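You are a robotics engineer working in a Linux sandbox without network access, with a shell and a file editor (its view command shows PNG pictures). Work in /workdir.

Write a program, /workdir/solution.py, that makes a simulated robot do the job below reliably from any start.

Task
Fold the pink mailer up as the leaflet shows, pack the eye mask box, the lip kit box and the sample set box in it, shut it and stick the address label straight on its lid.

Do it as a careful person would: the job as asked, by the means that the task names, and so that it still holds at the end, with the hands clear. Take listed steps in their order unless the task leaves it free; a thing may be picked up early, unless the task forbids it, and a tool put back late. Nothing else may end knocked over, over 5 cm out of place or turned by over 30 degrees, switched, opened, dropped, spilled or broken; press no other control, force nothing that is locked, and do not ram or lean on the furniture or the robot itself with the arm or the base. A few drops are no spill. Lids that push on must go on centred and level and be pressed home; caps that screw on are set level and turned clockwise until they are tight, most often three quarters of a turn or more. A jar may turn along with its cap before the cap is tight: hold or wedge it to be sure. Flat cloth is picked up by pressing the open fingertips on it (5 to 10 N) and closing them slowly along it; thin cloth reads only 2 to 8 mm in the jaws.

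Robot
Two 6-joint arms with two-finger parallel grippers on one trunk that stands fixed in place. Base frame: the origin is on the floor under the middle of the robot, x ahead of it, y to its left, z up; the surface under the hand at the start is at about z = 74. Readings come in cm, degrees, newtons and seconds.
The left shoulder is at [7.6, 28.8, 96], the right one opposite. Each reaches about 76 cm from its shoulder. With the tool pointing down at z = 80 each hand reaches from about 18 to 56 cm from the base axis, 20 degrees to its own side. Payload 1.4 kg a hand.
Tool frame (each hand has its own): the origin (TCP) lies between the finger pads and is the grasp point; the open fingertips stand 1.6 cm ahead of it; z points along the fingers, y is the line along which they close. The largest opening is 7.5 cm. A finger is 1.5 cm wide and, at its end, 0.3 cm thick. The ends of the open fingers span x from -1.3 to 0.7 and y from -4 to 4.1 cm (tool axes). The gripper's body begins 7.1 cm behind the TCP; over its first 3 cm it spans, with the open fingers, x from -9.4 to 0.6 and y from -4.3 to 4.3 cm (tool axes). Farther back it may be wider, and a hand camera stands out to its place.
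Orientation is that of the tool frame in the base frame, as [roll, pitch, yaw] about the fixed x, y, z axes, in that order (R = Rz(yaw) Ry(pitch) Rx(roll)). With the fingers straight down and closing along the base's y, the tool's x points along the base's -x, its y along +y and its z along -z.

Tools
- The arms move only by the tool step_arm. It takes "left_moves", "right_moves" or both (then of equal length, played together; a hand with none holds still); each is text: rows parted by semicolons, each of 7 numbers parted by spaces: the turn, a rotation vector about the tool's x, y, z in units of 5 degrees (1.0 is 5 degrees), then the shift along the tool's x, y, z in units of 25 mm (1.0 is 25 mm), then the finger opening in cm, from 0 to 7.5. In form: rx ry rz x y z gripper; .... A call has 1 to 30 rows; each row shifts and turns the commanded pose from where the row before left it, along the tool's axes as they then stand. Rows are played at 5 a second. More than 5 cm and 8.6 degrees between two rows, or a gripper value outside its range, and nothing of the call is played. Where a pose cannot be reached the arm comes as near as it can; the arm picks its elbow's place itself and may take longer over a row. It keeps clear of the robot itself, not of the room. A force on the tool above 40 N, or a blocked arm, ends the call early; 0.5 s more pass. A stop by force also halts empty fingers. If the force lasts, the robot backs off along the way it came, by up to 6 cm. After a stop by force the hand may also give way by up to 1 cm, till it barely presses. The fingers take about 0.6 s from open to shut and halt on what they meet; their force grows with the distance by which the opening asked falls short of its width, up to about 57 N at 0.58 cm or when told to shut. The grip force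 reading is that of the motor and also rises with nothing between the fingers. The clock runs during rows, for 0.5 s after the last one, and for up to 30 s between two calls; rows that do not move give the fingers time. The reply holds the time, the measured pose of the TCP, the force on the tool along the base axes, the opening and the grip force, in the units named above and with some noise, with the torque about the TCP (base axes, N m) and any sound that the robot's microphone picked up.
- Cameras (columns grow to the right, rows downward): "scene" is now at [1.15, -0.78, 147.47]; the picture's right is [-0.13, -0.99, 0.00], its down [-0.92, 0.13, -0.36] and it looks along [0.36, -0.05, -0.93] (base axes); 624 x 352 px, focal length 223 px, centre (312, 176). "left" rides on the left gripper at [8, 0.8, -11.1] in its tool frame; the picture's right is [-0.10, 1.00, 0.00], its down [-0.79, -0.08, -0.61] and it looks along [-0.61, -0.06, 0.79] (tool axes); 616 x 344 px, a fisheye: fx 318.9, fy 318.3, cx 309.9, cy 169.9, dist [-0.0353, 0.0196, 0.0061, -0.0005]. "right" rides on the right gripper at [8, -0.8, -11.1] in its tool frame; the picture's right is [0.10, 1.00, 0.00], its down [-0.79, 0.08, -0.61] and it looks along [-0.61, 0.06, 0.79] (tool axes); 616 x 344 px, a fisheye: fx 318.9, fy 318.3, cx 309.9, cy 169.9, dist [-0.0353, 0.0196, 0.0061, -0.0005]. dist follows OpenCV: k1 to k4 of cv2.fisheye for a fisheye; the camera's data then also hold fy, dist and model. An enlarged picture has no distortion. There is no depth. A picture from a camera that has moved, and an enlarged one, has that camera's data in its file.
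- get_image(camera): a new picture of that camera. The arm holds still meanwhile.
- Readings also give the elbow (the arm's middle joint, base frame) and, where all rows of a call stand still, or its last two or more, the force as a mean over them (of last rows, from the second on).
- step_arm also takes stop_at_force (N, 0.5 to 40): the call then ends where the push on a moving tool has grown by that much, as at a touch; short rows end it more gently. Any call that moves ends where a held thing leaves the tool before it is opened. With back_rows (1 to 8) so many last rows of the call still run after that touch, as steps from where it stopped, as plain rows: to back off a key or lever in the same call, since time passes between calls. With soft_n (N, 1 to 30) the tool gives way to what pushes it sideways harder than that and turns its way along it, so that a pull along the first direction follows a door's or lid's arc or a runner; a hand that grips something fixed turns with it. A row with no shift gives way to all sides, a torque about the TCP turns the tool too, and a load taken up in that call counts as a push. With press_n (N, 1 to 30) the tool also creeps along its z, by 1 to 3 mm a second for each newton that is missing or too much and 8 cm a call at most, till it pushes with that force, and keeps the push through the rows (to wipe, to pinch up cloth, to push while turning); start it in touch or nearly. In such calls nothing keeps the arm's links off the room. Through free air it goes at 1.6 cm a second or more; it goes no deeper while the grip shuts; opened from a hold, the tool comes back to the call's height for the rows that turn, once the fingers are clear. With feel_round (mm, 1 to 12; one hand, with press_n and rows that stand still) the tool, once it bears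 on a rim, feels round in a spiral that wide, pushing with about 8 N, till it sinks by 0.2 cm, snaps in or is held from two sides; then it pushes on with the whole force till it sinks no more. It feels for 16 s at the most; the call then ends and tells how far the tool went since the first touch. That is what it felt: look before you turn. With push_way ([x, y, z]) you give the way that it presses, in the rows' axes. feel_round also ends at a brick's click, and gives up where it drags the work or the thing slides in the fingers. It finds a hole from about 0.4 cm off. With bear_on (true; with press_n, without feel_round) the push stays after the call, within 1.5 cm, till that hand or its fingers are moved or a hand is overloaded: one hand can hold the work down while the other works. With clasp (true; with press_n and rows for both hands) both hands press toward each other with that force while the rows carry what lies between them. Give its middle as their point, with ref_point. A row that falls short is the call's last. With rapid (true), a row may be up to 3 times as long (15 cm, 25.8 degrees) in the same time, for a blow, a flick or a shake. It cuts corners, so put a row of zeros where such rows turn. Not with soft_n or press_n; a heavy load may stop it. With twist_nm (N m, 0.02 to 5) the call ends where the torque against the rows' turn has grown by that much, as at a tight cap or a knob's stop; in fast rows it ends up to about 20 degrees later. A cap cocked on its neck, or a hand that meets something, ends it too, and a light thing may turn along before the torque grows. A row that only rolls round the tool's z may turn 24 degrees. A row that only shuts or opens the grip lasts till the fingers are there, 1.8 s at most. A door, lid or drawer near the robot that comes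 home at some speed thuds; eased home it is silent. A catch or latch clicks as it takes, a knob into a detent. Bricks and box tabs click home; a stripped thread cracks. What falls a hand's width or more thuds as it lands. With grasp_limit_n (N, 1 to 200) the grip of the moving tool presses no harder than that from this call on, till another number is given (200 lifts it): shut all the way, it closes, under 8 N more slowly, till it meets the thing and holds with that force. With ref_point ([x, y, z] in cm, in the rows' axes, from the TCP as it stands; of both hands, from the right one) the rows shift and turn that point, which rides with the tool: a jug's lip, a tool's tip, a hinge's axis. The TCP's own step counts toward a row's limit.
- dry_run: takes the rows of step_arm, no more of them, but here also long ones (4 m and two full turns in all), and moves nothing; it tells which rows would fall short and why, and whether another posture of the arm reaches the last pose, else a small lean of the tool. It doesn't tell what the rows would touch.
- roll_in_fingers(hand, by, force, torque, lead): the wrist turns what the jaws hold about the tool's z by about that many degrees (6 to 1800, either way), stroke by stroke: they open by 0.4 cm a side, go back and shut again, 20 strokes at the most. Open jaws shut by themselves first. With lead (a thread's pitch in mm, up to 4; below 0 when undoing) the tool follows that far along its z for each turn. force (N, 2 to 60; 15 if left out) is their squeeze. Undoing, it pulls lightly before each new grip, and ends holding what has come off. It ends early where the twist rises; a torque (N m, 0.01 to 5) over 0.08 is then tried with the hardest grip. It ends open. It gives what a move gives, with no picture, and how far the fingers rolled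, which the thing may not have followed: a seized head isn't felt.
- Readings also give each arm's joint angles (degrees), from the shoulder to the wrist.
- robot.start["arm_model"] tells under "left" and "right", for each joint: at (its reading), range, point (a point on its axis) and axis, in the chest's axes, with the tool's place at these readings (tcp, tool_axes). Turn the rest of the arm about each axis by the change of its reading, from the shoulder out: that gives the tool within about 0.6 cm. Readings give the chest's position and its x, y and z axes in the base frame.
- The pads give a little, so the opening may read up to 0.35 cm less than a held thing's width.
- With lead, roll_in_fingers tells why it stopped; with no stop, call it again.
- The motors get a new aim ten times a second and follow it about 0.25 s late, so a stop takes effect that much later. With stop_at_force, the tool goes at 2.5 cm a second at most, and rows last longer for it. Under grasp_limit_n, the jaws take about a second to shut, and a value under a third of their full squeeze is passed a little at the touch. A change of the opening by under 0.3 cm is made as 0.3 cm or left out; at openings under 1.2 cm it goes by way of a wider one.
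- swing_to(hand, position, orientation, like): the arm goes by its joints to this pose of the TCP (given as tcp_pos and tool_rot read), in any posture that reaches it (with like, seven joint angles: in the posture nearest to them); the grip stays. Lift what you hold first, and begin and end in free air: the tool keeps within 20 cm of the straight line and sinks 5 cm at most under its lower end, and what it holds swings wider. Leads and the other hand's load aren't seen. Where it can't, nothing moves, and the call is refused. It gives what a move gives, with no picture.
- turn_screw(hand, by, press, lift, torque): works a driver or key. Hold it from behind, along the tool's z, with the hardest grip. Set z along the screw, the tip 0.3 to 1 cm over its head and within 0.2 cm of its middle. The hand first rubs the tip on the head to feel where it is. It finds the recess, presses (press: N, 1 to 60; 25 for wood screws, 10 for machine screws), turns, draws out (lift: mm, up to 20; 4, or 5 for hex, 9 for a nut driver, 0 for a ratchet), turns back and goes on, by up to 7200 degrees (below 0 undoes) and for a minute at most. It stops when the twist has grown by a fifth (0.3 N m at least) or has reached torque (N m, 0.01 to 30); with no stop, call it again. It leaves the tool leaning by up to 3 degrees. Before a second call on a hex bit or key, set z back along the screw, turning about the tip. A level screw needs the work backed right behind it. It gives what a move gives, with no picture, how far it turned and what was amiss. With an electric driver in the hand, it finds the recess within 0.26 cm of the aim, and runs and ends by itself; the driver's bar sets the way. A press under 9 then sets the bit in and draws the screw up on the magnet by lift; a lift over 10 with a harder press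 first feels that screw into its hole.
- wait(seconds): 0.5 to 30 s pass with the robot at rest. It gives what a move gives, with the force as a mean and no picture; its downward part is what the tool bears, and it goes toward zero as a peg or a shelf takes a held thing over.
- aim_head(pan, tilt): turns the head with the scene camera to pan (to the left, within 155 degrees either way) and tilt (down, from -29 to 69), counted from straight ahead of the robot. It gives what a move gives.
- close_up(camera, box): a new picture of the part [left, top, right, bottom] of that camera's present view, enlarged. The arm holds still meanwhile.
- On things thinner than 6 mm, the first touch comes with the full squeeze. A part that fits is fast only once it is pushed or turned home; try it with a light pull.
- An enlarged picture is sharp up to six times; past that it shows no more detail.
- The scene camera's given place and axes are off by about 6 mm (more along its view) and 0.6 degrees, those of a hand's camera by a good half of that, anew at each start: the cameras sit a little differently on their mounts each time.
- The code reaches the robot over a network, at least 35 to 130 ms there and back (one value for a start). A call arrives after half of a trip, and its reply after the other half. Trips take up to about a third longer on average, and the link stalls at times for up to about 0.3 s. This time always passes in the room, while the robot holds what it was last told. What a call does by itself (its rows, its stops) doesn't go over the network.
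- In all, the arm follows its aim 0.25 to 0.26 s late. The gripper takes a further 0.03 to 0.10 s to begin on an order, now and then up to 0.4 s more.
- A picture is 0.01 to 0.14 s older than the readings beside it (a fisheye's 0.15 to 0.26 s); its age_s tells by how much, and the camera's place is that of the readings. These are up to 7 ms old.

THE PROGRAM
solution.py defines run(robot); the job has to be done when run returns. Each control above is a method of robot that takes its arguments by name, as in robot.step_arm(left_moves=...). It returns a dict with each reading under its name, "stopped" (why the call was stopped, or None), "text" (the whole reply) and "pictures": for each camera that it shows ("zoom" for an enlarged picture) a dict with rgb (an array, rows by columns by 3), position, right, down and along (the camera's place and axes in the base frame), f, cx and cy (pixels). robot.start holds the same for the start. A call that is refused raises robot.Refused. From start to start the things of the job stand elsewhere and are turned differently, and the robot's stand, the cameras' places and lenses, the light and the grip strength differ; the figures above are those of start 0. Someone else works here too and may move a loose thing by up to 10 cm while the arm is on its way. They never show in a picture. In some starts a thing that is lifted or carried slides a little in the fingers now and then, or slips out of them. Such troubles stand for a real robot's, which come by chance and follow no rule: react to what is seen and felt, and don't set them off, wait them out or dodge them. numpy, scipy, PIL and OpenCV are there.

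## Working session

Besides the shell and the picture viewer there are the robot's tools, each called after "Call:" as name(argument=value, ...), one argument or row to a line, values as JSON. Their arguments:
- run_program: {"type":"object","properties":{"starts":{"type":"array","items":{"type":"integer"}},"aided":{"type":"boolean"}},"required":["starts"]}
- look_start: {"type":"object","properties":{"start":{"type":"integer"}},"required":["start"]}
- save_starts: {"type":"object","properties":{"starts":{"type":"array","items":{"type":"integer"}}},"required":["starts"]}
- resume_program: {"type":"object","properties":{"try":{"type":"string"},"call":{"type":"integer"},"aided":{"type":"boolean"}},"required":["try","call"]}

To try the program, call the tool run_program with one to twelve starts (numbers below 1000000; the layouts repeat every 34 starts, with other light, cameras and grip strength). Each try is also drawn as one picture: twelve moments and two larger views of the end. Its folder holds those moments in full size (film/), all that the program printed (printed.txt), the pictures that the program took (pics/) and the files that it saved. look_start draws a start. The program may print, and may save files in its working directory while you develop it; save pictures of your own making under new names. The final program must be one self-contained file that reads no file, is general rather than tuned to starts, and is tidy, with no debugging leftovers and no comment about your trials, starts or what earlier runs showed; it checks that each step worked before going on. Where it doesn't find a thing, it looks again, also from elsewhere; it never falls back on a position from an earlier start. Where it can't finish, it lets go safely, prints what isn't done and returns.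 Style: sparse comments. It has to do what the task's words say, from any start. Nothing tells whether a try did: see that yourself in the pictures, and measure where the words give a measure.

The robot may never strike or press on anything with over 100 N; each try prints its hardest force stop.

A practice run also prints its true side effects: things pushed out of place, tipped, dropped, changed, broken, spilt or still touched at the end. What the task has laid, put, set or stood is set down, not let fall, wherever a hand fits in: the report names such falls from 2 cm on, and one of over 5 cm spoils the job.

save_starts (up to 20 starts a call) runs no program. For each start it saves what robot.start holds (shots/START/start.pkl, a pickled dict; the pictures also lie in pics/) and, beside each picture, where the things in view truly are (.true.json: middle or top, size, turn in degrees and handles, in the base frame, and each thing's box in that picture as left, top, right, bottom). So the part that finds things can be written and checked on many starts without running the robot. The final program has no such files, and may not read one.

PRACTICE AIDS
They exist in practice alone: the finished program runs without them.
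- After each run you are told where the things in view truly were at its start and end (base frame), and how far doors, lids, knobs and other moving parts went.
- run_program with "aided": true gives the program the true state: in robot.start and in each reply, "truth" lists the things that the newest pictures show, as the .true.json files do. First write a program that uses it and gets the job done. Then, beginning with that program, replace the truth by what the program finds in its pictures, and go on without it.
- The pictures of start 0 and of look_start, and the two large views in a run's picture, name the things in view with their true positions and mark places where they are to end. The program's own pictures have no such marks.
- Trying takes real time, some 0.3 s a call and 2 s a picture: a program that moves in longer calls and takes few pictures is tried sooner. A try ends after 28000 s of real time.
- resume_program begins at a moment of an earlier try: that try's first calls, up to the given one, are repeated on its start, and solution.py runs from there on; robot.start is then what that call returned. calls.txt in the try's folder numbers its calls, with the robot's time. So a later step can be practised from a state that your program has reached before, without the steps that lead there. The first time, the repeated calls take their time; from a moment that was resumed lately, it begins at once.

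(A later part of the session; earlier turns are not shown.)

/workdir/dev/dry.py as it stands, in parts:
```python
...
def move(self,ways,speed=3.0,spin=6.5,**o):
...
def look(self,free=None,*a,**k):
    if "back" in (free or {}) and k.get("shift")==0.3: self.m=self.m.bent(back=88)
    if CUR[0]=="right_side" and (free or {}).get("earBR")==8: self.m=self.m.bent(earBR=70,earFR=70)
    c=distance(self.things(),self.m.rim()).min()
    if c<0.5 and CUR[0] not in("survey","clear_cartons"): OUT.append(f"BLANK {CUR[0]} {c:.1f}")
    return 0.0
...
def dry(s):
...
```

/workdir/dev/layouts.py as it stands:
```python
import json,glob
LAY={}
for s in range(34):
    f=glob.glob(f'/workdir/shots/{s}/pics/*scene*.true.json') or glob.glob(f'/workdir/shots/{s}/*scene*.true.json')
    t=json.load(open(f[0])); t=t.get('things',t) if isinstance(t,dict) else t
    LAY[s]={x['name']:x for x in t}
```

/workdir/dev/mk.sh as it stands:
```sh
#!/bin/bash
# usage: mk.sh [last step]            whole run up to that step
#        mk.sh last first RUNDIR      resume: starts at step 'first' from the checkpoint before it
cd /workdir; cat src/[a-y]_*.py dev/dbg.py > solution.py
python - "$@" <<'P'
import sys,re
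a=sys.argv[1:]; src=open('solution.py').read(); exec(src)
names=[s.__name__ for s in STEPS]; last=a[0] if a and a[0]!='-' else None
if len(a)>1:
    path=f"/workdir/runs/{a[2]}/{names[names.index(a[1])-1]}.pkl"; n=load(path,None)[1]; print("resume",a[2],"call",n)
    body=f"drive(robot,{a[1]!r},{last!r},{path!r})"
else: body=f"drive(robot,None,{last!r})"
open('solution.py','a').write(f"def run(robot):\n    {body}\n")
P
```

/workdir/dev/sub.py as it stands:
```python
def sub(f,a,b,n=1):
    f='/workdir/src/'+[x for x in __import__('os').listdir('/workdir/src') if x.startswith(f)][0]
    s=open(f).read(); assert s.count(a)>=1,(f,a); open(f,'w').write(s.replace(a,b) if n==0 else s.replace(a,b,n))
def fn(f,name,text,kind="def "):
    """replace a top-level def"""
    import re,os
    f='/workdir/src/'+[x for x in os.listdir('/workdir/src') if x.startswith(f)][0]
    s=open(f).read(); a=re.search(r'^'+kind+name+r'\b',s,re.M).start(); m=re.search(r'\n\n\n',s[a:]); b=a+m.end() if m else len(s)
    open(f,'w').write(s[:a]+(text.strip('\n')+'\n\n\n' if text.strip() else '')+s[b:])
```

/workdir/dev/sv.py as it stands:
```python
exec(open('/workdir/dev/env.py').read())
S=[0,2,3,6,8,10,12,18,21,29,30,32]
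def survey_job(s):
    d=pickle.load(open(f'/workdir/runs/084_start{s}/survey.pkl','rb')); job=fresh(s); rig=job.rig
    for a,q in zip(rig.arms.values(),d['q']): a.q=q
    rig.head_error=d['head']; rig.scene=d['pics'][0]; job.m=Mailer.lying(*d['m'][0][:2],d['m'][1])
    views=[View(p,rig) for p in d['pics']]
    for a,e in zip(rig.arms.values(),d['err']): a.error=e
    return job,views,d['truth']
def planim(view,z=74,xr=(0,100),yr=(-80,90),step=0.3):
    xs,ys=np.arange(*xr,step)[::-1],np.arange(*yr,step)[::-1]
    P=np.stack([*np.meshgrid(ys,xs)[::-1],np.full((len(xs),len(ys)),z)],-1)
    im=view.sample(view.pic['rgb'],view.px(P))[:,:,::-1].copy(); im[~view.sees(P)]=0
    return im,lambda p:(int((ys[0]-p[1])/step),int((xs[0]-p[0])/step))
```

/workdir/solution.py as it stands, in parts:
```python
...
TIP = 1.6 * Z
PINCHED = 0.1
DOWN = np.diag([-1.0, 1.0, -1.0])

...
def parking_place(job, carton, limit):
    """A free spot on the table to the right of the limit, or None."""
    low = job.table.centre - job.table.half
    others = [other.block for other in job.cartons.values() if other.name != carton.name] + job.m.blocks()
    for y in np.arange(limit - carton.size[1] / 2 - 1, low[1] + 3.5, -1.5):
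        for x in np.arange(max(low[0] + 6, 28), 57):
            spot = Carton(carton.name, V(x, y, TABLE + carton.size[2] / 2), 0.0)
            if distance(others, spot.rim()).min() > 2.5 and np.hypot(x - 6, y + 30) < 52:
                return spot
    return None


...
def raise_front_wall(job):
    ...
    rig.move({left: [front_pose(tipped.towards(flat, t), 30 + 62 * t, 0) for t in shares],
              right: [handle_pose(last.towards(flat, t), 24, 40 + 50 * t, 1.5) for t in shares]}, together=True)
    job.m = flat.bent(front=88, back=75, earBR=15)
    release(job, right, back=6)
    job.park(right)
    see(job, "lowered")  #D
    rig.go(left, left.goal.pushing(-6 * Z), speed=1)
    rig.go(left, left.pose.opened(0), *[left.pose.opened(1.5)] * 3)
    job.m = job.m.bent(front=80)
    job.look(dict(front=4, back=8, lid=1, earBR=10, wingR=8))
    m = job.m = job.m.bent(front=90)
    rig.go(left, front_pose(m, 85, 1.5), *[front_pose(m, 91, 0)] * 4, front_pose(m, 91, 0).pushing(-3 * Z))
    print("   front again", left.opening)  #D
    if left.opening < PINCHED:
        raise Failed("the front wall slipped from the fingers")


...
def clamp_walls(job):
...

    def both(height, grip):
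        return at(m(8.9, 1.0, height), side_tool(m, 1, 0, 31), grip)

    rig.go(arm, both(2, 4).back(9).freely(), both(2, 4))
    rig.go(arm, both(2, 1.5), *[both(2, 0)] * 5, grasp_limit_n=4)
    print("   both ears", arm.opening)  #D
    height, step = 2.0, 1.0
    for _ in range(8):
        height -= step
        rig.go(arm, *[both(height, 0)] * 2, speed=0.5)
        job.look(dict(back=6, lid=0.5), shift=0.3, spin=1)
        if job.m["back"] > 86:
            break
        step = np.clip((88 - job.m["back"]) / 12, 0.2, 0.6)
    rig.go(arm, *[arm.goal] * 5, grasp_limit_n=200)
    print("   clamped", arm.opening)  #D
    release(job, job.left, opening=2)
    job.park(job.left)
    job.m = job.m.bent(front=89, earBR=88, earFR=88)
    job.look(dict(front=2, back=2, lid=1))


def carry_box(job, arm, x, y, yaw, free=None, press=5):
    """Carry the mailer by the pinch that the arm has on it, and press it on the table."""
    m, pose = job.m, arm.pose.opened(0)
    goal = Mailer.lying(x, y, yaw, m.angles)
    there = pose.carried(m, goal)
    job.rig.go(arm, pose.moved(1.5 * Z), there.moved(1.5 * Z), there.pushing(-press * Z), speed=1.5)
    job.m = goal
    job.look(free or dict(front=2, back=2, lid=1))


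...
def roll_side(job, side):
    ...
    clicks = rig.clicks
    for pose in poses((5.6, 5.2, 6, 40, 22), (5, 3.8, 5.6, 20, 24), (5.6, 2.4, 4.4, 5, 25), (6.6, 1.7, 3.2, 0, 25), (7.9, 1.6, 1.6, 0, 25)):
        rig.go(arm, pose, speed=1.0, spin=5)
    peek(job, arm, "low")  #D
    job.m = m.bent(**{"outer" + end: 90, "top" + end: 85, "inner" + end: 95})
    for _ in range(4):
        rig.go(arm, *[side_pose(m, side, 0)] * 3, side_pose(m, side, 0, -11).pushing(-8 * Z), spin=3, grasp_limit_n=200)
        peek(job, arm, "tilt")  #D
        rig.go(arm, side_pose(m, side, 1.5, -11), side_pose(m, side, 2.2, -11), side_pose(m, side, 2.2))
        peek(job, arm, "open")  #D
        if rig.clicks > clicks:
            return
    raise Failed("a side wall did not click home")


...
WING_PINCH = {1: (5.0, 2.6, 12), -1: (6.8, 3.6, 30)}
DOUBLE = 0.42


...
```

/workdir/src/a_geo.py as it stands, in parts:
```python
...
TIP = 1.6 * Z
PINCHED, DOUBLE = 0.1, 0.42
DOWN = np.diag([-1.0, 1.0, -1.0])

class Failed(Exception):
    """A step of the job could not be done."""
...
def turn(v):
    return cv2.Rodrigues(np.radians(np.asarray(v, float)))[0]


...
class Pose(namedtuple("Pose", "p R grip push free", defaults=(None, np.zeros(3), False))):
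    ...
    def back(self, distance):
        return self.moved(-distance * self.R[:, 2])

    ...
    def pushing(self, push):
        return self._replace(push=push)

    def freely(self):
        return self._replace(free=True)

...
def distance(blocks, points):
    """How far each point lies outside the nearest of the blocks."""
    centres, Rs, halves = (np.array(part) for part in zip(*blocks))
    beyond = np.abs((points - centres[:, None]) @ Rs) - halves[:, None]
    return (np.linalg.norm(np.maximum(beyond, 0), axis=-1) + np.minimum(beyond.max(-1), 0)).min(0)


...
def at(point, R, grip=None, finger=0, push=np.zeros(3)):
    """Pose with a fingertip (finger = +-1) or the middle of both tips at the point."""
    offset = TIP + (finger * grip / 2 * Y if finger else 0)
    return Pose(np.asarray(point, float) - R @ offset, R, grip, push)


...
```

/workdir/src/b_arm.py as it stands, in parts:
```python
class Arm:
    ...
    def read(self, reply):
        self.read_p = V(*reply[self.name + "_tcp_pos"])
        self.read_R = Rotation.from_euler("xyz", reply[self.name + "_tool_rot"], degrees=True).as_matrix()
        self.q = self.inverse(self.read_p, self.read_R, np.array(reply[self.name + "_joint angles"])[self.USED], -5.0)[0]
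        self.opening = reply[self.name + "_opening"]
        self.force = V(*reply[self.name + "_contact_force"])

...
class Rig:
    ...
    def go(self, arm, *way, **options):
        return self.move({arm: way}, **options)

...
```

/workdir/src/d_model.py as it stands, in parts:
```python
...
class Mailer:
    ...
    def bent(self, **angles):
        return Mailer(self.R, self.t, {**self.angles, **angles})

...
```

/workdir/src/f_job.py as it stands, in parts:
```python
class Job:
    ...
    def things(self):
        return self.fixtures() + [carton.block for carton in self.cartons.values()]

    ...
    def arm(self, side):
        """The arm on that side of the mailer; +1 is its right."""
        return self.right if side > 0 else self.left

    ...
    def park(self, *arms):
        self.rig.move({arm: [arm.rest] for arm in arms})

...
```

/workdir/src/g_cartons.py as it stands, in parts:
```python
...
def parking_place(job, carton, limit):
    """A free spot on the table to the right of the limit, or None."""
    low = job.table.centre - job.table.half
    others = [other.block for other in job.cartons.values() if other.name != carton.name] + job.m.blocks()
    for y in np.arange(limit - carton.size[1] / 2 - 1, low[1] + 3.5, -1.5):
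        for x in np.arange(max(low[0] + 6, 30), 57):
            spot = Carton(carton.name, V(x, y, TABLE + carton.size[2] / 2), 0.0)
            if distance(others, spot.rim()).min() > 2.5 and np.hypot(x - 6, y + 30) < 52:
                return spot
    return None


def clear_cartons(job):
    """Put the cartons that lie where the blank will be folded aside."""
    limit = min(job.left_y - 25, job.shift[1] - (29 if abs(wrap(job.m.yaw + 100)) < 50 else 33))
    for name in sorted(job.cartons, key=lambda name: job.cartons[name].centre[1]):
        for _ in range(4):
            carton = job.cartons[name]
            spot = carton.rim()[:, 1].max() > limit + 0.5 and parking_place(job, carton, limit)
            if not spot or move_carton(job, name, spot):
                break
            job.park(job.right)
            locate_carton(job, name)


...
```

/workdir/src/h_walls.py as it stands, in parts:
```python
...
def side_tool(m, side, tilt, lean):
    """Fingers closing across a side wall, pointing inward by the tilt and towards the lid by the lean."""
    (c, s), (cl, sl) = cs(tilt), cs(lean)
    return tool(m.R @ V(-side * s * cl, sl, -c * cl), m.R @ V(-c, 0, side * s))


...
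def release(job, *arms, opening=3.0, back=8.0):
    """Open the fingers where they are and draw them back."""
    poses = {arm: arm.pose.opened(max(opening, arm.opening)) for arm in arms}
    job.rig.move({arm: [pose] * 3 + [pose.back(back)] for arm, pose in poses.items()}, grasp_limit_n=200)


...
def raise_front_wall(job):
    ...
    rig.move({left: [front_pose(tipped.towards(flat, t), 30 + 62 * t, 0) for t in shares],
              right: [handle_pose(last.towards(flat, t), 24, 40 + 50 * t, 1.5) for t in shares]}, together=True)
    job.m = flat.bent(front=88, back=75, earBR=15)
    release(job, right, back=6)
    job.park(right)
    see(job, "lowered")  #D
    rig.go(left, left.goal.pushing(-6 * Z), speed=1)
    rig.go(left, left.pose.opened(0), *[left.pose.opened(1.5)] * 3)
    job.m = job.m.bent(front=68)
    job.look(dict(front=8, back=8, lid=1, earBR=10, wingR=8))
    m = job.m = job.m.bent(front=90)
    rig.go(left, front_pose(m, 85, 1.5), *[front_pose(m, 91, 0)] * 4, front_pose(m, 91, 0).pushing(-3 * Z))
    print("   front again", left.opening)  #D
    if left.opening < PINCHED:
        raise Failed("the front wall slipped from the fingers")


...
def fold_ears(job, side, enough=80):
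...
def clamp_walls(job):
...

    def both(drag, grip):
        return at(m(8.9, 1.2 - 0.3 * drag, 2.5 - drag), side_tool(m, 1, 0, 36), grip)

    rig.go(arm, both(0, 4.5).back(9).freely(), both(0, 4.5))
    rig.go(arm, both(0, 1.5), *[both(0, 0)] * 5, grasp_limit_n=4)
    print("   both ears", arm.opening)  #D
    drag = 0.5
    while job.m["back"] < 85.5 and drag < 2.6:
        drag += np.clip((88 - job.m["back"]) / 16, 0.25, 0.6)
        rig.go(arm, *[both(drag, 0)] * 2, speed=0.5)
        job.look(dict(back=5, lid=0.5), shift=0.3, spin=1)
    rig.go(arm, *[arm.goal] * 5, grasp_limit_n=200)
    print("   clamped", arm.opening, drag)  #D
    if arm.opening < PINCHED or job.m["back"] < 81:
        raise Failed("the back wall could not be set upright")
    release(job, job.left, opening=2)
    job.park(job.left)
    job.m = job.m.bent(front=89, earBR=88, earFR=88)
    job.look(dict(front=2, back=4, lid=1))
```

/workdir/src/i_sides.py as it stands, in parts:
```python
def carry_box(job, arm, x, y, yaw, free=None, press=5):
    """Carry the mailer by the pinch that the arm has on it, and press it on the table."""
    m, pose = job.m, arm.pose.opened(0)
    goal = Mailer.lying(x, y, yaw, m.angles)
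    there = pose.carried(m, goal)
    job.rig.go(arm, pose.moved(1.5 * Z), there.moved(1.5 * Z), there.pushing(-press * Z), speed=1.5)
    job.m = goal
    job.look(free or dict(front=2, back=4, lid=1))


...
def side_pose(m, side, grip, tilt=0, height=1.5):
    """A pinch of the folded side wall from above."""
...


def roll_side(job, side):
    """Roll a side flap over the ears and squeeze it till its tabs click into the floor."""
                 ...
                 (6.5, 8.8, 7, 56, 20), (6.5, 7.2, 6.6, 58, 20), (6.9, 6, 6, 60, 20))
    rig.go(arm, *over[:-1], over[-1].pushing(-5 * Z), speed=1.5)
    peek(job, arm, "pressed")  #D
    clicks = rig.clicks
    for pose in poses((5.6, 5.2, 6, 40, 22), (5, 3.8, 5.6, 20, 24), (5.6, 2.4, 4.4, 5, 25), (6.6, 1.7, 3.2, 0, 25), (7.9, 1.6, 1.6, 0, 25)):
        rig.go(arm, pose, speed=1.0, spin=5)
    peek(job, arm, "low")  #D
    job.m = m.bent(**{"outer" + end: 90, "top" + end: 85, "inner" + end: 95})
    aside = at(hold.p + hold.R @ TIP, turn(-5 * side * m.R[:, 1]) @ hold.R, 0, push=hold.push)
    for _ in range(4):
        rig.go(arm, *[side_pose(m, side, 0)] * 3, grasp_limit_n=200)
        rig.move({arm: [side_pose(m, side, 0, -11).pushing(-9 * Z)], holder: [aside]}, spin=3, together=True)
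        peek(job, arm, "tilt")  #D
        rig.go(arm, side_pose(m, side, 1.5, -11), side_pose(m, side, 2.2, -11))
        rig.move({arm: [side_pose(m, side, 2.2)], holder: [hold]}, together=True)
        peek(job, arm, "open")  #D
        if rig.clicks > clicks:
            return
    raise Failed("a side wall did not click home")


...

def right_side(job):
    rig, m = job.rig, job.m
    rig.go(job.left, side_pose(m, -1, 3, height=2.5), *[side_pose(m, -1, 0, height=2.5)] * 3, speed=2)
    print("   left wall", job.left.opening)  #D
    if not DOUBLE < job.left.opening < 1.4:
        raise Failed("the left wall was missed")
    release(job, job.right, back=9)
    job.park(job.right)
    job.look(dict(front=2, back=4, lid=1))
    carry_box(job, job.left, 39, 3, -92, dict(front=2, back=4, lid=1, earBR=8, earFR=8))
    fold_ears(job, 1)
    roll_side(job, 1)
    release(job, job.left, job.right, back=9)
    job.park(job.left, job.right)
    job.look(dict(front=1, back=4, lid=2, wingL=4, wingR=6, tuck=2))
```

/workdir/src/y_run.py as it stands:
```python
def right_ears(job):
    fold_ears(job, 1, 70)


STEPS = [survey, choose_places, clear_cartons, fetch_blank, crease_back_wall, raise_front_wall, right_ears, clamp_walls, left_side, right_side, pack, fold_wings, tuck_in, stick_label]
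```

```bash
cd /workdir && cat src/y_run.py && grep -n "enough=80\|short = \|middle" src/*.py | cut -c1-140 && python - <<'E'
exec(open('/workdir/dev/sub.py').read())
sub('y_','    fold_ears(job, 1)\n','    fold_ears(job, 1, 70)\n') if 'fold_ears(job, 1)\n' in open('/workdir/src/y_run.py').read() else None
sub('h_','''    def both(height, grip):
        return at(m(8.9, 1.0, height), side_tool(m, 1, 0, 31), grip)

    rig.go(arm, both(2, 4).back(9).freely(), both(2, 4))
    rig.go(arm, both(2, 1.5), *[both(2, 0)] * 5, grasp_limit_n=4)
    print("   both ears", arm.opening)  #D
    height, step = 2.0, 1.0
    for _ in range(8):
        height -= step
        rig.go(arm, *[both(height, 0)] * 2, speed=0.5)
        job.look(dict(back=6, lid=0.5), shift=0.3, spin=1)
        if job.m["back"] > 86:
            break
        step = np.clip((88 - job.m["back"]) / 12, 0.2, 0.6)
''','''    def both(drag, grip):
        return at(m(8.9, 1.2 - 0.3 * drag, 2.5 - drag), side_tool(m, 1, 0, 36), grip)

    rig.go(arm, both(0, 4.5).back(9).freely(), both(0, 4.5))
    rig.go(arm, both(0, 1.5), *[both(0, 0)] * 5, grasp_limit_n=4)
    print("   both ears", arm.opening)  #D
    drag = 0.5
    while job.m["back"] < 85.5 and drag < 2.6:
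        drag += np.clip((88 - job.m["back"]) / 16, 0.25, 0.6)
        rig.go(arm, *[both(drag, 0)] * 2, speed=0.5)
        job.look(dict(back=5, lid=0.5), shift=0.3, spin=1)
''')
sub('h_','''    print("   clamped", arm.opening)  #D
''','''    print("   clamped", arm.opening, drag)  #D
    if arm.opening < PINCHED or job.m["back"] < 81:
        raise Failed("the back wall could not be set upright")
''')
sub('i_','''    for _ in range(4):
        rig.go(arm, *[side_pose(m, side, 0)] * 3, side_pose(m, side, 0, -11).pushing(-8 * Z), spin=3, grasp_limit_n=200)
''','''    aside = at(hold.p + hold.R @ TIP, turn(-5 * side * m.R[:, 1]) @ hold.R, 0, push=hold.push)
    for _ in range(4):
        rig.go(arm, *[side_pose(m, side, 0)] * 3, grasp_limit_n=200)
        rig.move({arm: [side_pose(m, side, 0, -11).pushing(-9 * Z)], holder: [aside]}, spin=3, together=True)
''')
sub('i_','''        rig.go(arm, side_pose(m, side, 1.5, -11), side_pose(m, side, 2.2, -11), side_pose(m, side, 2.2))
''','''        rig.go(arm, side_pose(m, side, 1.5, -11), side_pose(m, side, 2.2, -11))
        rig.move({arm: [side_pose(m, side, 2.2)], holder: [hold]}, together=True)
''')
fn('i_','right_side','''
def right_side(job):
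    rig, m = job.rig, job.m
    rig.go(job.left, side_pose(m, -1, 3, height=2.5), *[side_pose(m, -1, 0, height=2.5)] * 3, speed=2)
    print("   left wall", job.left.opening)  #D
    if not DOUBLE < job.left.opening < 1.4:
        raise Failed("the left wall was missed")
    release(job, job.right, back=9)
    job.park(job.right)
    job.look(dict(front=2, back=4, lid=1))
    carry_box(job, job.left, 39, 3, -92, dict(front=2, back=4, lid=1, earBR=8, earFR=8))
    fold_ears(job, 1)
    roll_side(job, 1)
    release(job, job.left, job.right, back=9)
    job.park(job.left, job.right)
    job.look(dict(front=1, back=4, lid=2, wingL=4, wingR=6, tuck=2))
''')
sub('j_','DOUBLE = 0.42\n','')
sub('a_','PINCHED = 0.1\n','PINCHED, DOUBLE = 0.1, 0.42\n')
sub('i_','free or dict(front=2, back=2, lid=1)','free or dict(front=2, back=4, lid=1)')
sub('h_','job.look(dict(front=2, back=2, lid=1))','job.look(dict(front=2, back=4, lid=1))')
sub('h_','''    job.m = job.m.bent(front=80)
    job.look(dict(front=4, back=8,''','''    job.m = job.m.bent(front=68)
    job.look(dict(front=8, back=8,''')
sub('g_cartons','max(low[0] + 6, 28)','max(low[0] + 6, 30)')
s=open('/workdir/dev/dry.py').read()
s=s.replace('''    c=distance(self.things()''','''    if CUR[0]=="right_side" and (free or {}).get("earBR")==8: self.m=self.m.bent(earBR=70,earFR=70)
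    c=distance(self.things()''')
open('/workdir/dev/dry.py','w').write(s)
E
grep -n "right_ears" -A2 src/*.py | head; Q=1 python dev/dry.py 4 7
```

```text
def right_ears(job):
    fold_ears(job, 1)


STEPS = [survey, choose_places, clear_cartons, fetch_blank, crease_back_wall, raise_front_wall, right_ears, clamp_walls, left_side, right_side, pack, fold_wings, tuck_in, stick_label]
src/a_geo.py:105:    """Pose with a fingertip (finger = +-1) or the middle of both tips at the point."""
src/b_arm.py:277:            short = re.search(r"out of reach[^:]*: row (\d+)", reply["text"])
src/b_arm.py:330:        middle = np.clip(whole.px(centre), reach, whole.size - reach)
src/b_arm.py:331:        box = np.r_[middle - reach, middle + reach].astype(int).tolist()
src/d_model.py:121:        """The middle of the back wall's crease, about which the blank balances."""
src/f_job.py:62:        known, middle = self.m, self.m.rim().mean(0)
src/f_job.py:63:        views = [self.rig.scene_view(middle, half)] + ([self.rig.hand_view(arm)] if arm else [])
src/f_job.py:66:            views[0] = self.rig.scene_view(middle, 45)
src/g_cartons.py:32:    """Drag a carton that cannot be grasped towards the middle of the arm's reach, with the fingertips behind or on it."
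src/g_cartons.py:111:    """Stack the cartons in the middle of the mailer, the largest first."""
src/h_walls.py:226:def fold_ears(job, side, enough=80):
src/i_sides.py:12:    """The inner fingertip at that place in the middle of a side flap."""
src/y_run.py:1:def right_ears(job):
src/y_run.py-2-    fold_ears(job, 1, 70)
src/y_run.py-3-
--
src/y_run.py:5:STEPS = [survey, choose_places, clear_cartons, fetch_blank, crease_back_wall, raise_front_wall, right_ears, clamp_walls, left_side, right_side, pack, fold_wings, tuck_in, stick_label]
4 ROOM push_ear:219 r 0.5
4 ROOM push_ear:219 l 0.6
4 HIT pack:115 r mailer 0.1
4 HIT fold_wings:73 r mailer 0.1
4 GAP stick_label:145 1.0
7 ROOM push_ear:219 l 0.6
7 HIT pack:115 r mailer 0.1
```

```bash
cd /workdir && dev/mk.sh && wc -l src/*.py solution.py && cat src/a_geo.py src/b_arm.py
```

```text
   116 src/a_geo.py
   334 src/b_arm.py
    86 src/c_view.py
   170 src/d_model.py
   245 src/e_fit.py
    57 src/e_gcartons.py
    71 src/e_hlabel.py
    35 src/e_iroom.py
   132 src/f_job.py
    53 src/g_ashove.py
   129 src/g_cartons.py
   280 src/h_walls.py
    83 src/i_sides.py
   132 src/j_lid.py
   159 src/k_label.py
     5 src/y_run.py
  2183 solution.py
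  4270 total
"""Fold the pink mailer, pack the three boxes, shut it and stick on the label."""
import re
from collections import namedtuple

import cv2
import numpy as np
from scipy.optimize import minimize
from scipy.spatial.transform import Rotation

TABLE = 74.0
HANDS = ("left", "right")
X, Y, Z = np.eye(3)
TIP = 1.6 * Z
PINCHED, DOUBLE = 0.1, 0.42
DOWN = np.diag([-1.0, 1.0, -1.0])


class Failed(Exception):
    """A step of the job could not be done."""


def V(*a):
    return np.array(a, float)


def unit(v):
    return np.asarray(v, float) / np.linalg.norm(v)


def cs(a):
    return np.cos(np.radians(a)), np.sin(np.radians(a))


def wrap(a, period=360.0):
    return (a + period / 2) % period - period / 2


def turn(v):
    return cv2.Rodrigues(np.radians(np.asarray(v, float)))[0]


def rotvec(R):
    return np.degrees(Rotation.from_matrix(R).as_rotvec())


def rx(a):
    return turn(a * X)


def ry(a):
    return turn(a * Y)


def rz(a):
    return turn(a * Z)


def ori(heading, tilt=0.0, roll=0.0):
    """Fingers tilted from straight down towards the heading, then rolled."""
    return rz(heading) @ ry(-tilt) @ DOWN @ rz(roll)


def bearing(v):
    return float(np.degrees(np.arctan2(v[1], v[0])))


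class Pose(namedtuple("Pose", "p R grip push free", defaults=(None, np.zeros(3), False))):
    """A pose of a hand. push: the force (N) of the fingertips; free: reached by the joints, not in a line."""

    def moved(self, shift):
        return self._replace(p=self.p + shift, push=np.zeros(3))

    def back(self, distance):
        return self.moved(-distance * self.R[:, 2])

    def opened(self, grip):
        return self._replace(grip=grip)

    def pushing(self, push):
        return self._replace(push=push)

    def freely(self):
        return self._replace(free=True)

    def carried(self, before, after):
        """The pose that rides along with a thing (anything with an R and a centre) from one place to the next."""
        Q = after.R @ before.R.T
        return self._replace(p=after.centre + Q @ (self.p - before.centre), R=Q @ self.R)


Block = namedtuple("Block", "centre R half")


def distance(blocks, points):
    """How far each point lies outside the nearest of the blocks."""
    centres, Rs, halves = (np.array(part) for part in zip(*blocks))
    beyond = np.abs((points - centres[:, None]) @ Rs) - halves[:, None]
    return (np.linalg.norm(np.maximum(beyond, 0), axis=-1) + np.minimum(beyond.max(-1), 0)).min(0)


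TRUNK = Block(np.zeros(3), np.eye(3), V(16.4, 58, 87.5))


def at(point, R, grip=None, finger=0, push=np.zeros(3)):
    """Pose with a fingertip (finger = +-1) or the middle of both tips at the point."""
    offset = TIP + (finger * grip / 2 * Y if finger else 0)
    return Pose(np.asarray(point, float) - R @ offset, R, grip, push)


def tool(along, closing):
    """Orientation with the fingers pointing along one direction and the tool's y nearest to the other."""
    z = unit(along)
    x = unit(np.cross(closing, z))
    return np.c_[x, np.cross(z, x), z]


class Arm:
    """Kinematics of one arm, with the errors between its readings and its true pose."""
    USED = [0, 1, 3, 4, 5, 6]
    # joint zeros, mount of the arm, mount of the camera (degrees, cm)
    SPREAD = V(1.2, 1.2, 1.2, 1.8, 1.3, 2.2, .3, .3, .3, .6, .6, .05, .3, .3, .3, .25, .25, .25)
    SAG = V(0, 0.09, 0.15, 0.25, 0.45, 0)
    FRICTION = V(0.3, 0.7, 0.45, 0.45, 0.45, 0.35)
    STIFFNESS = V(1.4, 1.4, 1.4, 0.175, 0.175, 0.175)
    HAND = V(*[(x, y, -8.6, 1.5) for x in (-7.9, -4.4, -0.9) for y in (-3, 0, 3)], (-4.4, 0, -13, 3.3),
             (-4.4, 0, -17, 3.3), (-3, 0, -5, 2.5), (1.5, 0, -13.5, 1), (5, 0, -12.7, 1), (8.5, 0, -12, 1.9))
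    FINGER = V((0, 0.2, 1.1, 0.5), (-0.7, 0.4, -0.8, 1.1), (-1.6, 0.6, -3, 1.7))

    def __init__(self, name, start):
        model, chest = start["arm_model"][name], V(*start["chest position"])
        self.name = name
        self.side = 1 if name == "left" else -1
        self.zero = np.array(model["at"])[self.USED]
        self.limits = np.array(model["range"])[self.USED]
        self.points = np.array(model["point"])[self.USED] + chest
        self.axes = np.array([unit(model["axis"][i]) for i in self.USED])
        self.tcp = model["tcp"] + chest
        u, _, vt = np.linalg.svd(np.array(model["tool_axes"]).T)
        self.tool = u @ vt
        self.error = np.zeros(len(self.SPREAD))
        self.q = self.zero.copy()
        self.read(start)
        self.sync(self.read_p, self.read_R)
        self.grip = float(np.clip(self.opening, 0, 7.5))
        self.adrift = False
        self.other = None
        self.rest = at(V(24, 42 * self.side, 100), ori(20 * self.side), 7.5).freely()

    def forward(self, q):
        R, t, points, axes = np.eye(3), np.zeros(3), [], []
        for axis, point, angle in zip(self.axes, self.points, q - self.zero):
            points.append(R @ point + t)
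            axes.append(R @ axis)
            Q = turn(axis * angle)
            t = t + R @ (point - Q @ point)
            R = R @ Q
        return R @ self.tcp + t, R @ self.tool, np.array(points), np.array(axes)

    def inverse(self, p, R, q=None, margin=0.0):
        """Joint angles for a pose and how far they miss it."""
        if q is None:
            heading = self.axes[0, 2] * bearing(p - 24 * R[:, 2] - self.points[0])
            q = V(heading, 35, 110, 20, 90, 0)
        for _ in range(40):
            p1, R1, points, axes = self.forward(q)
            miss = np.r_[p - p1, 20 * cv2.Rodrigues(R @ R1.T)[0].ravel()]
            if np.linalg.norm(miss) < 0.005:
                break
            J = np.r_[np.cross(axes, p1 - points).T, 20 * axes.T]
            step = np.degrees(np.linalg.solve(J.T @ J + 0.3 * np.eye(6), J.T @ miss))
            step *= min(1, 20 / np.abs(step).max())
            q = np.clip(q + step, self.limits[:, 0] + margin, self.limits[:, 1] - margin)
            q[2] = max(q[2], 22)
        return q, float(np.linalg.norm(miss))

    def sag(self, q):
        p, R, points, axes = self.forward(q)
        masses = ((points[1:3].mean(0), 2, 0.9), (points[2:4].mean(0), 3, 1.2),
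                  (points[4], 4, 0.4), (p - 11 * R[:, 2], 6, 0.9))
        torque = np.zeros(6)
        for centre, joints, kg in masses:
            torque[:joints] -= 0.098 * kg * np.cross(axes, centre - points)[:joints, 2]
        return self.SAG * (torque - V(0, 7, 0, 0, 0, 0))

    def true_pose(self, q, error=None):
        e = self.error if error is None else error
        p, R = self.forward(q + e[:6] + self.sag(q))[:2]
        Q = turn(e[9:12])
        return self.points[0] + e[6:9] + Q @ (p - self.points[0]), Q @ R

    def joints_for(self, pose, near=None):
        """Joint readings at which the hand truly has this pose, and by how much it falls short."""
        e, Q = self.error, turn(self.error[9:12])
        p = self.points[0] + Q.T @ (pose.p - self.points[0] - e[6:9])
        q, miss = self.inverse(p, Q.T @ pose.R, None if near is None else near + e[:6], -5.0)
        q = q - e[:6] - self.sag(q)
        return q, miss + np.maximum(0, np.maximum(self.limits[:, 0] + 1.5 - q, q - self.limits[:, 1] + 1.5)).sum()

    def links(self, q):
        """Spheres (centres, radii) along the forearm, the wrist, the hand, its fingers and its camera."""
        p, R, points, _ = self.forward(q)
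        hand = p + V((-3.8, 0, -18.4), (-4.4, 0, -9), (-3, 0, -5), TIP, (0, 0, -14), (8.5, 0, -12)) @ R.T
        ends = ((points[2], 6.0, points[3], 6.0), (points[3], 4.7, points[4], 4.7), (hand[0], 4.3, hand[1], 5.3),
                (hand[2], 3.0, hand[3], 0.0), (hand[4], 1.5, hand[5], 1.5))
        spheres = np.vstack([np.linspace(np.r_[a, r], np.r_[b, s], 7) for a, r, b, s in ends])
        return spheres[:, :3], spheres[:, 3]

    def hull(self, q, grip=None):
        """Spheres (centres, radii) that fill the arm from its elbow on; with the fingers if their opening is given."""
        p, R = self.true_pose(q)
        points, hand = self.forward(q)[2], self.HAND
        if grip is not None:
            hand = np.vstack([hand, *[(self.FINGER + (0, grip / 2, 0, 0)) * (1, k, 1, 1) for k in (-1, 1)]])
        arm = np.vstack([np.linspace(points[2], points[3], 6), np.linspace(points[3], points[4], 3)])
        return np.vstack([arm, p + hand[:, :3] @ R.T]), np.r_[np.full(len(arm), 4.0), hand[:, 3]]

    def outline(self):
        """Spheres (centre, radius) that cover the whole arm as it stands."""
        points = self.forward(self.q)[2]
        upper = np.linspace(np.r_[points[1], 5.5], np.r_[points[2], 7.5], 7)
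        return np.vstack([upper, np.c_[self.links(self.q)]])

    def clearance(self, q, blocks, grip=None):
        centres, radii = self.hull(q, grip)
        return (distance(blocks, centres) - radii).min() if blocks else np.inf

    def gap(self, q, other_q):
        (a, r), (b, s) = self.links(q), self.other.links(other_q)
        return (np.linalg.norm(a[:, None] - b, axis=2) - r[:, None] - s).min()

    def room(self, q):
        """How far the arm stays from the trunk, the table and the ends of its joints' ranges."""
        centres, radii = self.links(q)
        trunk = distance([TRUNK], centres) - radii
        table = (centres[:, 2] - radii - TABLE)[np.r_[0:21, 28:35]]
        return min(trunk.min(), table.min(), np.minimum(q - self.limits[:, 0], self.limits[:, 1] - q).min() / 3)

    def rate(self, poses, blocks=(), other_q=None, floor=0.0):
        """The least room along the poses; below zero where they are out of reach. It stops at the floor."""
        q, worst = None, np.inf
        for pose in poses:
            q, miss = self.joints_for(pose, q)
            worst = min(worst, self.room(q), self.clearance(q, blocks)) if miss < 0.1 else -miss
            if other_q is not None:
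                worst = min(worst, self.gap(q, other_q))
            if worst < floor:
                break
        return worst

    def read(self, reply):
        self.read_p = V(*reply[self.name + "_tcp_pos"])
        self.read_R = Rotation.from_euler("xyz", reply[self.name + "_tool_rot"], degrees=True).as_matrix()
        self.q = self.inverse(self.read_p, self.read_R, np.array(reply[self.name + "_joint angles"])[self.USED], -5.0)[0]
        self.opening = reply[self.name + "_opening"]
        self.force = V(*reply[self.name + "_contact_force"])

    def sync(self, p, R):
        self.sent = (p, R)
        self.aim = self.inverse(p, R, self.q, -5.0)[0]
        self.lead, self.push = np.zeros(6), np.zeros(3)

    @property
    def pose(self):
        return Pose(*self.true_pose(self.q), self.opening)

    @property
    def goal(self):
        return Pose(*self.true_pose(self.aim), self.grip, self.push)

    def tip(self, finger=0):
        p, R, opening = self.pose[:3]
        return p + R @ (TIP + finger * opening / 2 * Y)

    def counts(self, way, speed, spin):
        """How many steps each leg of the way takes."""
        legs = zip([self.goal, *way], way)
        return [int(np.ceil(max(np.linalg.norm(b.p - a.p) / speed, np.linalg.norm(rotvec(a.R.T @ b.R)) / spin,
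                                np.linalg.norm(b.push - a.push) / 3.5, 0.5) - 0.02)) for a, b in legs]

    def plan(self, way, counts, blocks):
        """Evenly spaced steps along the way: joint readings, opening and push."""
        last, q, out = self.goal, self.aim, []
        for pose, count in zip(way, counts):
            pose = pose._replace(grip=last.grip) if pose.grip is None else pose
            if pose.free:
                out += self.travel(q, last.grip, pose, blocks)
                last, q = pose, out[-1][0]
                continue
            swing = rotvec(last.R.T @ pose.R)
            for k in np.arange(1, count + 1) / count:
                q, miss = self.joints_for(Pose(last.p + k * (pose.p - last.p), last.R @ turn(k * swing)), q)
                if miss > 3.0:
                    raise Failed(f"the {self.name} hand cannot reach {np.round(pose.p)}")
                out.append((np.clip(q, self.limits[:, 0] + 1.5, self.limits[:, 1] - 1.5),
                            last.grip + k * (pose.grip - last.grip), last.push + k * (pose.push - last.push)))
            last = pose
        return out

    def sweep(self, stops):
        """Joint angles, a row apart, straight from stop to stop."""
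        out = []
        for q, end in zip(stops, stops[1:]):
            hands = [self.forward(q + k * (end - q))[:2] for k in np.linspace(0, 1, 9)]
            fastest = max(max(np.linalg.norm(b[0] - a[0]) / 3.6, np.linalg.norm(rotvec(a[1].T @ b[1])) / 6.5)
                          for a, b in zip(hands, hands[1:]))
            out += list(np.linspace(q, end, int(8 * fastest) + 2)[1:])
        return out

    def travel(self, q, grip, pose, blocks):
        """Steps that take the joints from q to the pose, higher up where something is in the way."""
        low, high = self.limits[:, 0] + 1.5, self.limits[:, 1] - 1.5
        end, miss = self.joints_for(pose)
        if miss > 3.0:
            raise Failed(f"the {self.name} hand cannot reach {np.round(pose.p)}")
        end, wide = np.clip(end, low, high), max(grip, pose.grip)

        def spare(joints):
            return min(self.clearance(joints, blocks, wide), self.gap(joints, self.other.aim), self.room(joints) + 1.5)

        def raised(joints, height, back):
            p, R = self.forward(joints)[:2]
            return self.inverse(p + height * Z - back * R[:, 2], R, joints, 4.0)[0]

        def routes():
            yield []
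            for height, back in ((6, 0), (3, 6), (13, 0), (12, 8), (22, 0)):
                up, down = raised(q, height, back), raised(end, height, back)
                yield from ([down], [up], [up, down], [up, self.joints_for(self.rest)[0], down])

        enough, best = min(2.5, spare(q) - 0.2, spare(end) - 0.2), (-np.inf, None)
        for vias in routes():
            path = self.sweep([q, *vias, end])
            best = max(best, (min(map(spare, path)), path), key=lambda option: option[0])
            if best[0] >= enough:
                break
        grips = np.linspace(grip, pose.grip, len(best[1]) + 1)[1:]
        return [(joints, opening, np.zeros(3)) for joints, opening in zip(best[1], grips)]

    def rows(self, steps):
        """Rows for step_arm; each joint is led by its friction and by the push that it has to give."""
        out = []
        for q, grip, push in steps:
            p, R, points, axes = self.forward(q)
            torque = np.cross(axes, p + R @ TIP - points) / 100 @ np.c_[push, self.push]
            give, before = (torque / self.STIFFNESS[:, None]).T
            self.lead = np.clip(self.lead + 4 * (q - self.aim) + give - before, -self.FRICTION, self.FRICTION)
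            p, R = self.forward(np.clip(q + self.lead + give, self.limits[:, 0] + 0.5, self.limits[:, 1] - 0.5))[:2]
            p0, R0 = self.sent
            swing, shift = rotvec(R0.T @ R), R0.T @ (p - p0)
            part = 1 / max(1, np.linalg.norm(swing) / 8.5, np.linalg.norm(shift) / 4.9)
            p, R = p0 + part * R0 @ shift, R0 @ turn(part * swing)
            row = np.r_[part * swing / 5, part * shift / 2.5, np.clip(grip, 0, 7.5)]
            out.append(" ".join(f"{x:.4f}" for x in row))
            self.sent, self.aim, self.grip, self.push = (p, R), q, grip, push
        return "; ".join(out)


class Rig:
    """The robot, moved and read in true coordinates."""
    HEAD_SPREAD = V(.45, .45, .7, .45, .45, .45)

    def __init__(self, robot):
        self.robot = robot
        self.left, self.right = (Arm(name, robot.start) for name in HANDS)
        self.arms = {"left": self.left, "right": self.right}
        self.left.other, self.right.other = self.right, self.left
        self.obstacles = list
        self.head_error = np.zeros(6)
        self.scene = robot.start["pictures"]["scene"]
        self.reply = robot.start
        self.clicks = 0

    def call(self, name, **args):
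        self.reply = getattr(self.robot, name)(**args)
        for arm in self.arms.values():
            if arm.name + "_tcp_pos" in self.reply:
                arm.read(self.reply)
        return self.reply

    def move(self, ways, speed=3.0, spin=6.5, together=False, **options):
        """Play the ways {arm: [poses]}; speed in cm and spin in degrees a row. together: pose for pose in step."""
        for arm, way in ways.items():
            if arm.adrift and way[0].free:
                self.resync(arm)
        counts = {arm: arm.counts(way, speed, spin) for arm, way in ways.items()}
        if together:
            counts = dict.fromkeys(ways, np.max(list(counts.values()), 0))
        plans = {arm: arm.plan(way, counts[arm], self.obstacles()) for arm, way in ways.items()}
        count, done = max(map(len, plans.values())), 0
        plans = {arm: steps + steps[-1:] * (count - len(steps)) for arm, steps in plans.items()}
        while done < count:
            reply = self.play({arm: steps[done:done + 30] for arm, steps in plans.items()}, **options)
            short = re.search(r"out of reach[^:]*: row (\d+)", reply["text"])
            if not reply["stopped"]:
                for arm in plans if short else ():
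                    self.resync(arm)
                done += int(short[1]) if short else 30
                continue
            # A stop sets the commands of both hands to their readings; a hand that was holding takes up its push again.
            idle = {arm: [(arm.aim, arm.grip, arm.push)] * 2 for arm in self.arms.values() if arm not in plans}
            for arm in self.arms.values():
                arm.sync(arm.read_p, arm.read_R)
                arm.adrift = True
            if idle:
                self.play(idle)
            slip = re.search(r"row (\d+)[^:]*: the held thing left", reply["text"])
            if not slip:
                return False
            done += max(int(slip[1]) - 1, 1)
        return True

    def play(self, plans, **options):
        reply = self.call("step_arm", **{arm.name + "_moves": arm.rows(steps) for arm, steps in plans.items()}, **options)
        self.clicks += reply["text"].count("click")
        return reply

    def go(self, arm, *way, **options):
        return self.move({arm: way}, **options)

    def grip(self, arm, opening, limit=200):
        """Work the fingers alone and wait for them."""
        self.play({arm: [(arm.aim, opening, arm.push)] * 2}, grasp_limit_n=limit)
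        return arm.opening

    def resync(self, arm):
        """Command the present pose outright, since rows only add to a command that is no longer known exactly."""
        p, R = arm.forward(arm.q)[:2]
        arm.sync(p, R)
        try:
            self.call("swing_to", hand=arm.name, position=p.tolist(), like=np.insert(arm.q, 2, 0).tolist(),
                      orientation=Rotation.from_matrix(R).as_euler("xyz", degrees=True).tolist())
            arm.adrift = False
        except self.robot.Refused:
            arm.adrift = True

    def hand_view(self, arm):
        return View(self.call("get_image", camera=arm.name)["pictures"][arm.name], self, arm)

    def scene_view(self, centre=None, half=None):
        """The whole scene, or an enlargement that spans half (cm) to each side of the centre."""
        if centre is None:
            self.scene = self.call("get_image", camera="scene")["pictures"]["scene"]
            return View(self.scene, self)
        whole = View(self.scene, self)
        reach = self.scene["f"] * half / ((centre - whole.eye) @ whole.axes[2]) * whole.size / whole.size[0]
        middle = np.clip(whole.px(centre), reach, whole.size - reach)
        box = np.r_[middle - reach, middle + reach].astype(int).tolist()
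        return View(self.call("close_up", camera="scene", box=box)["pictures"]["zoom"], self)
```

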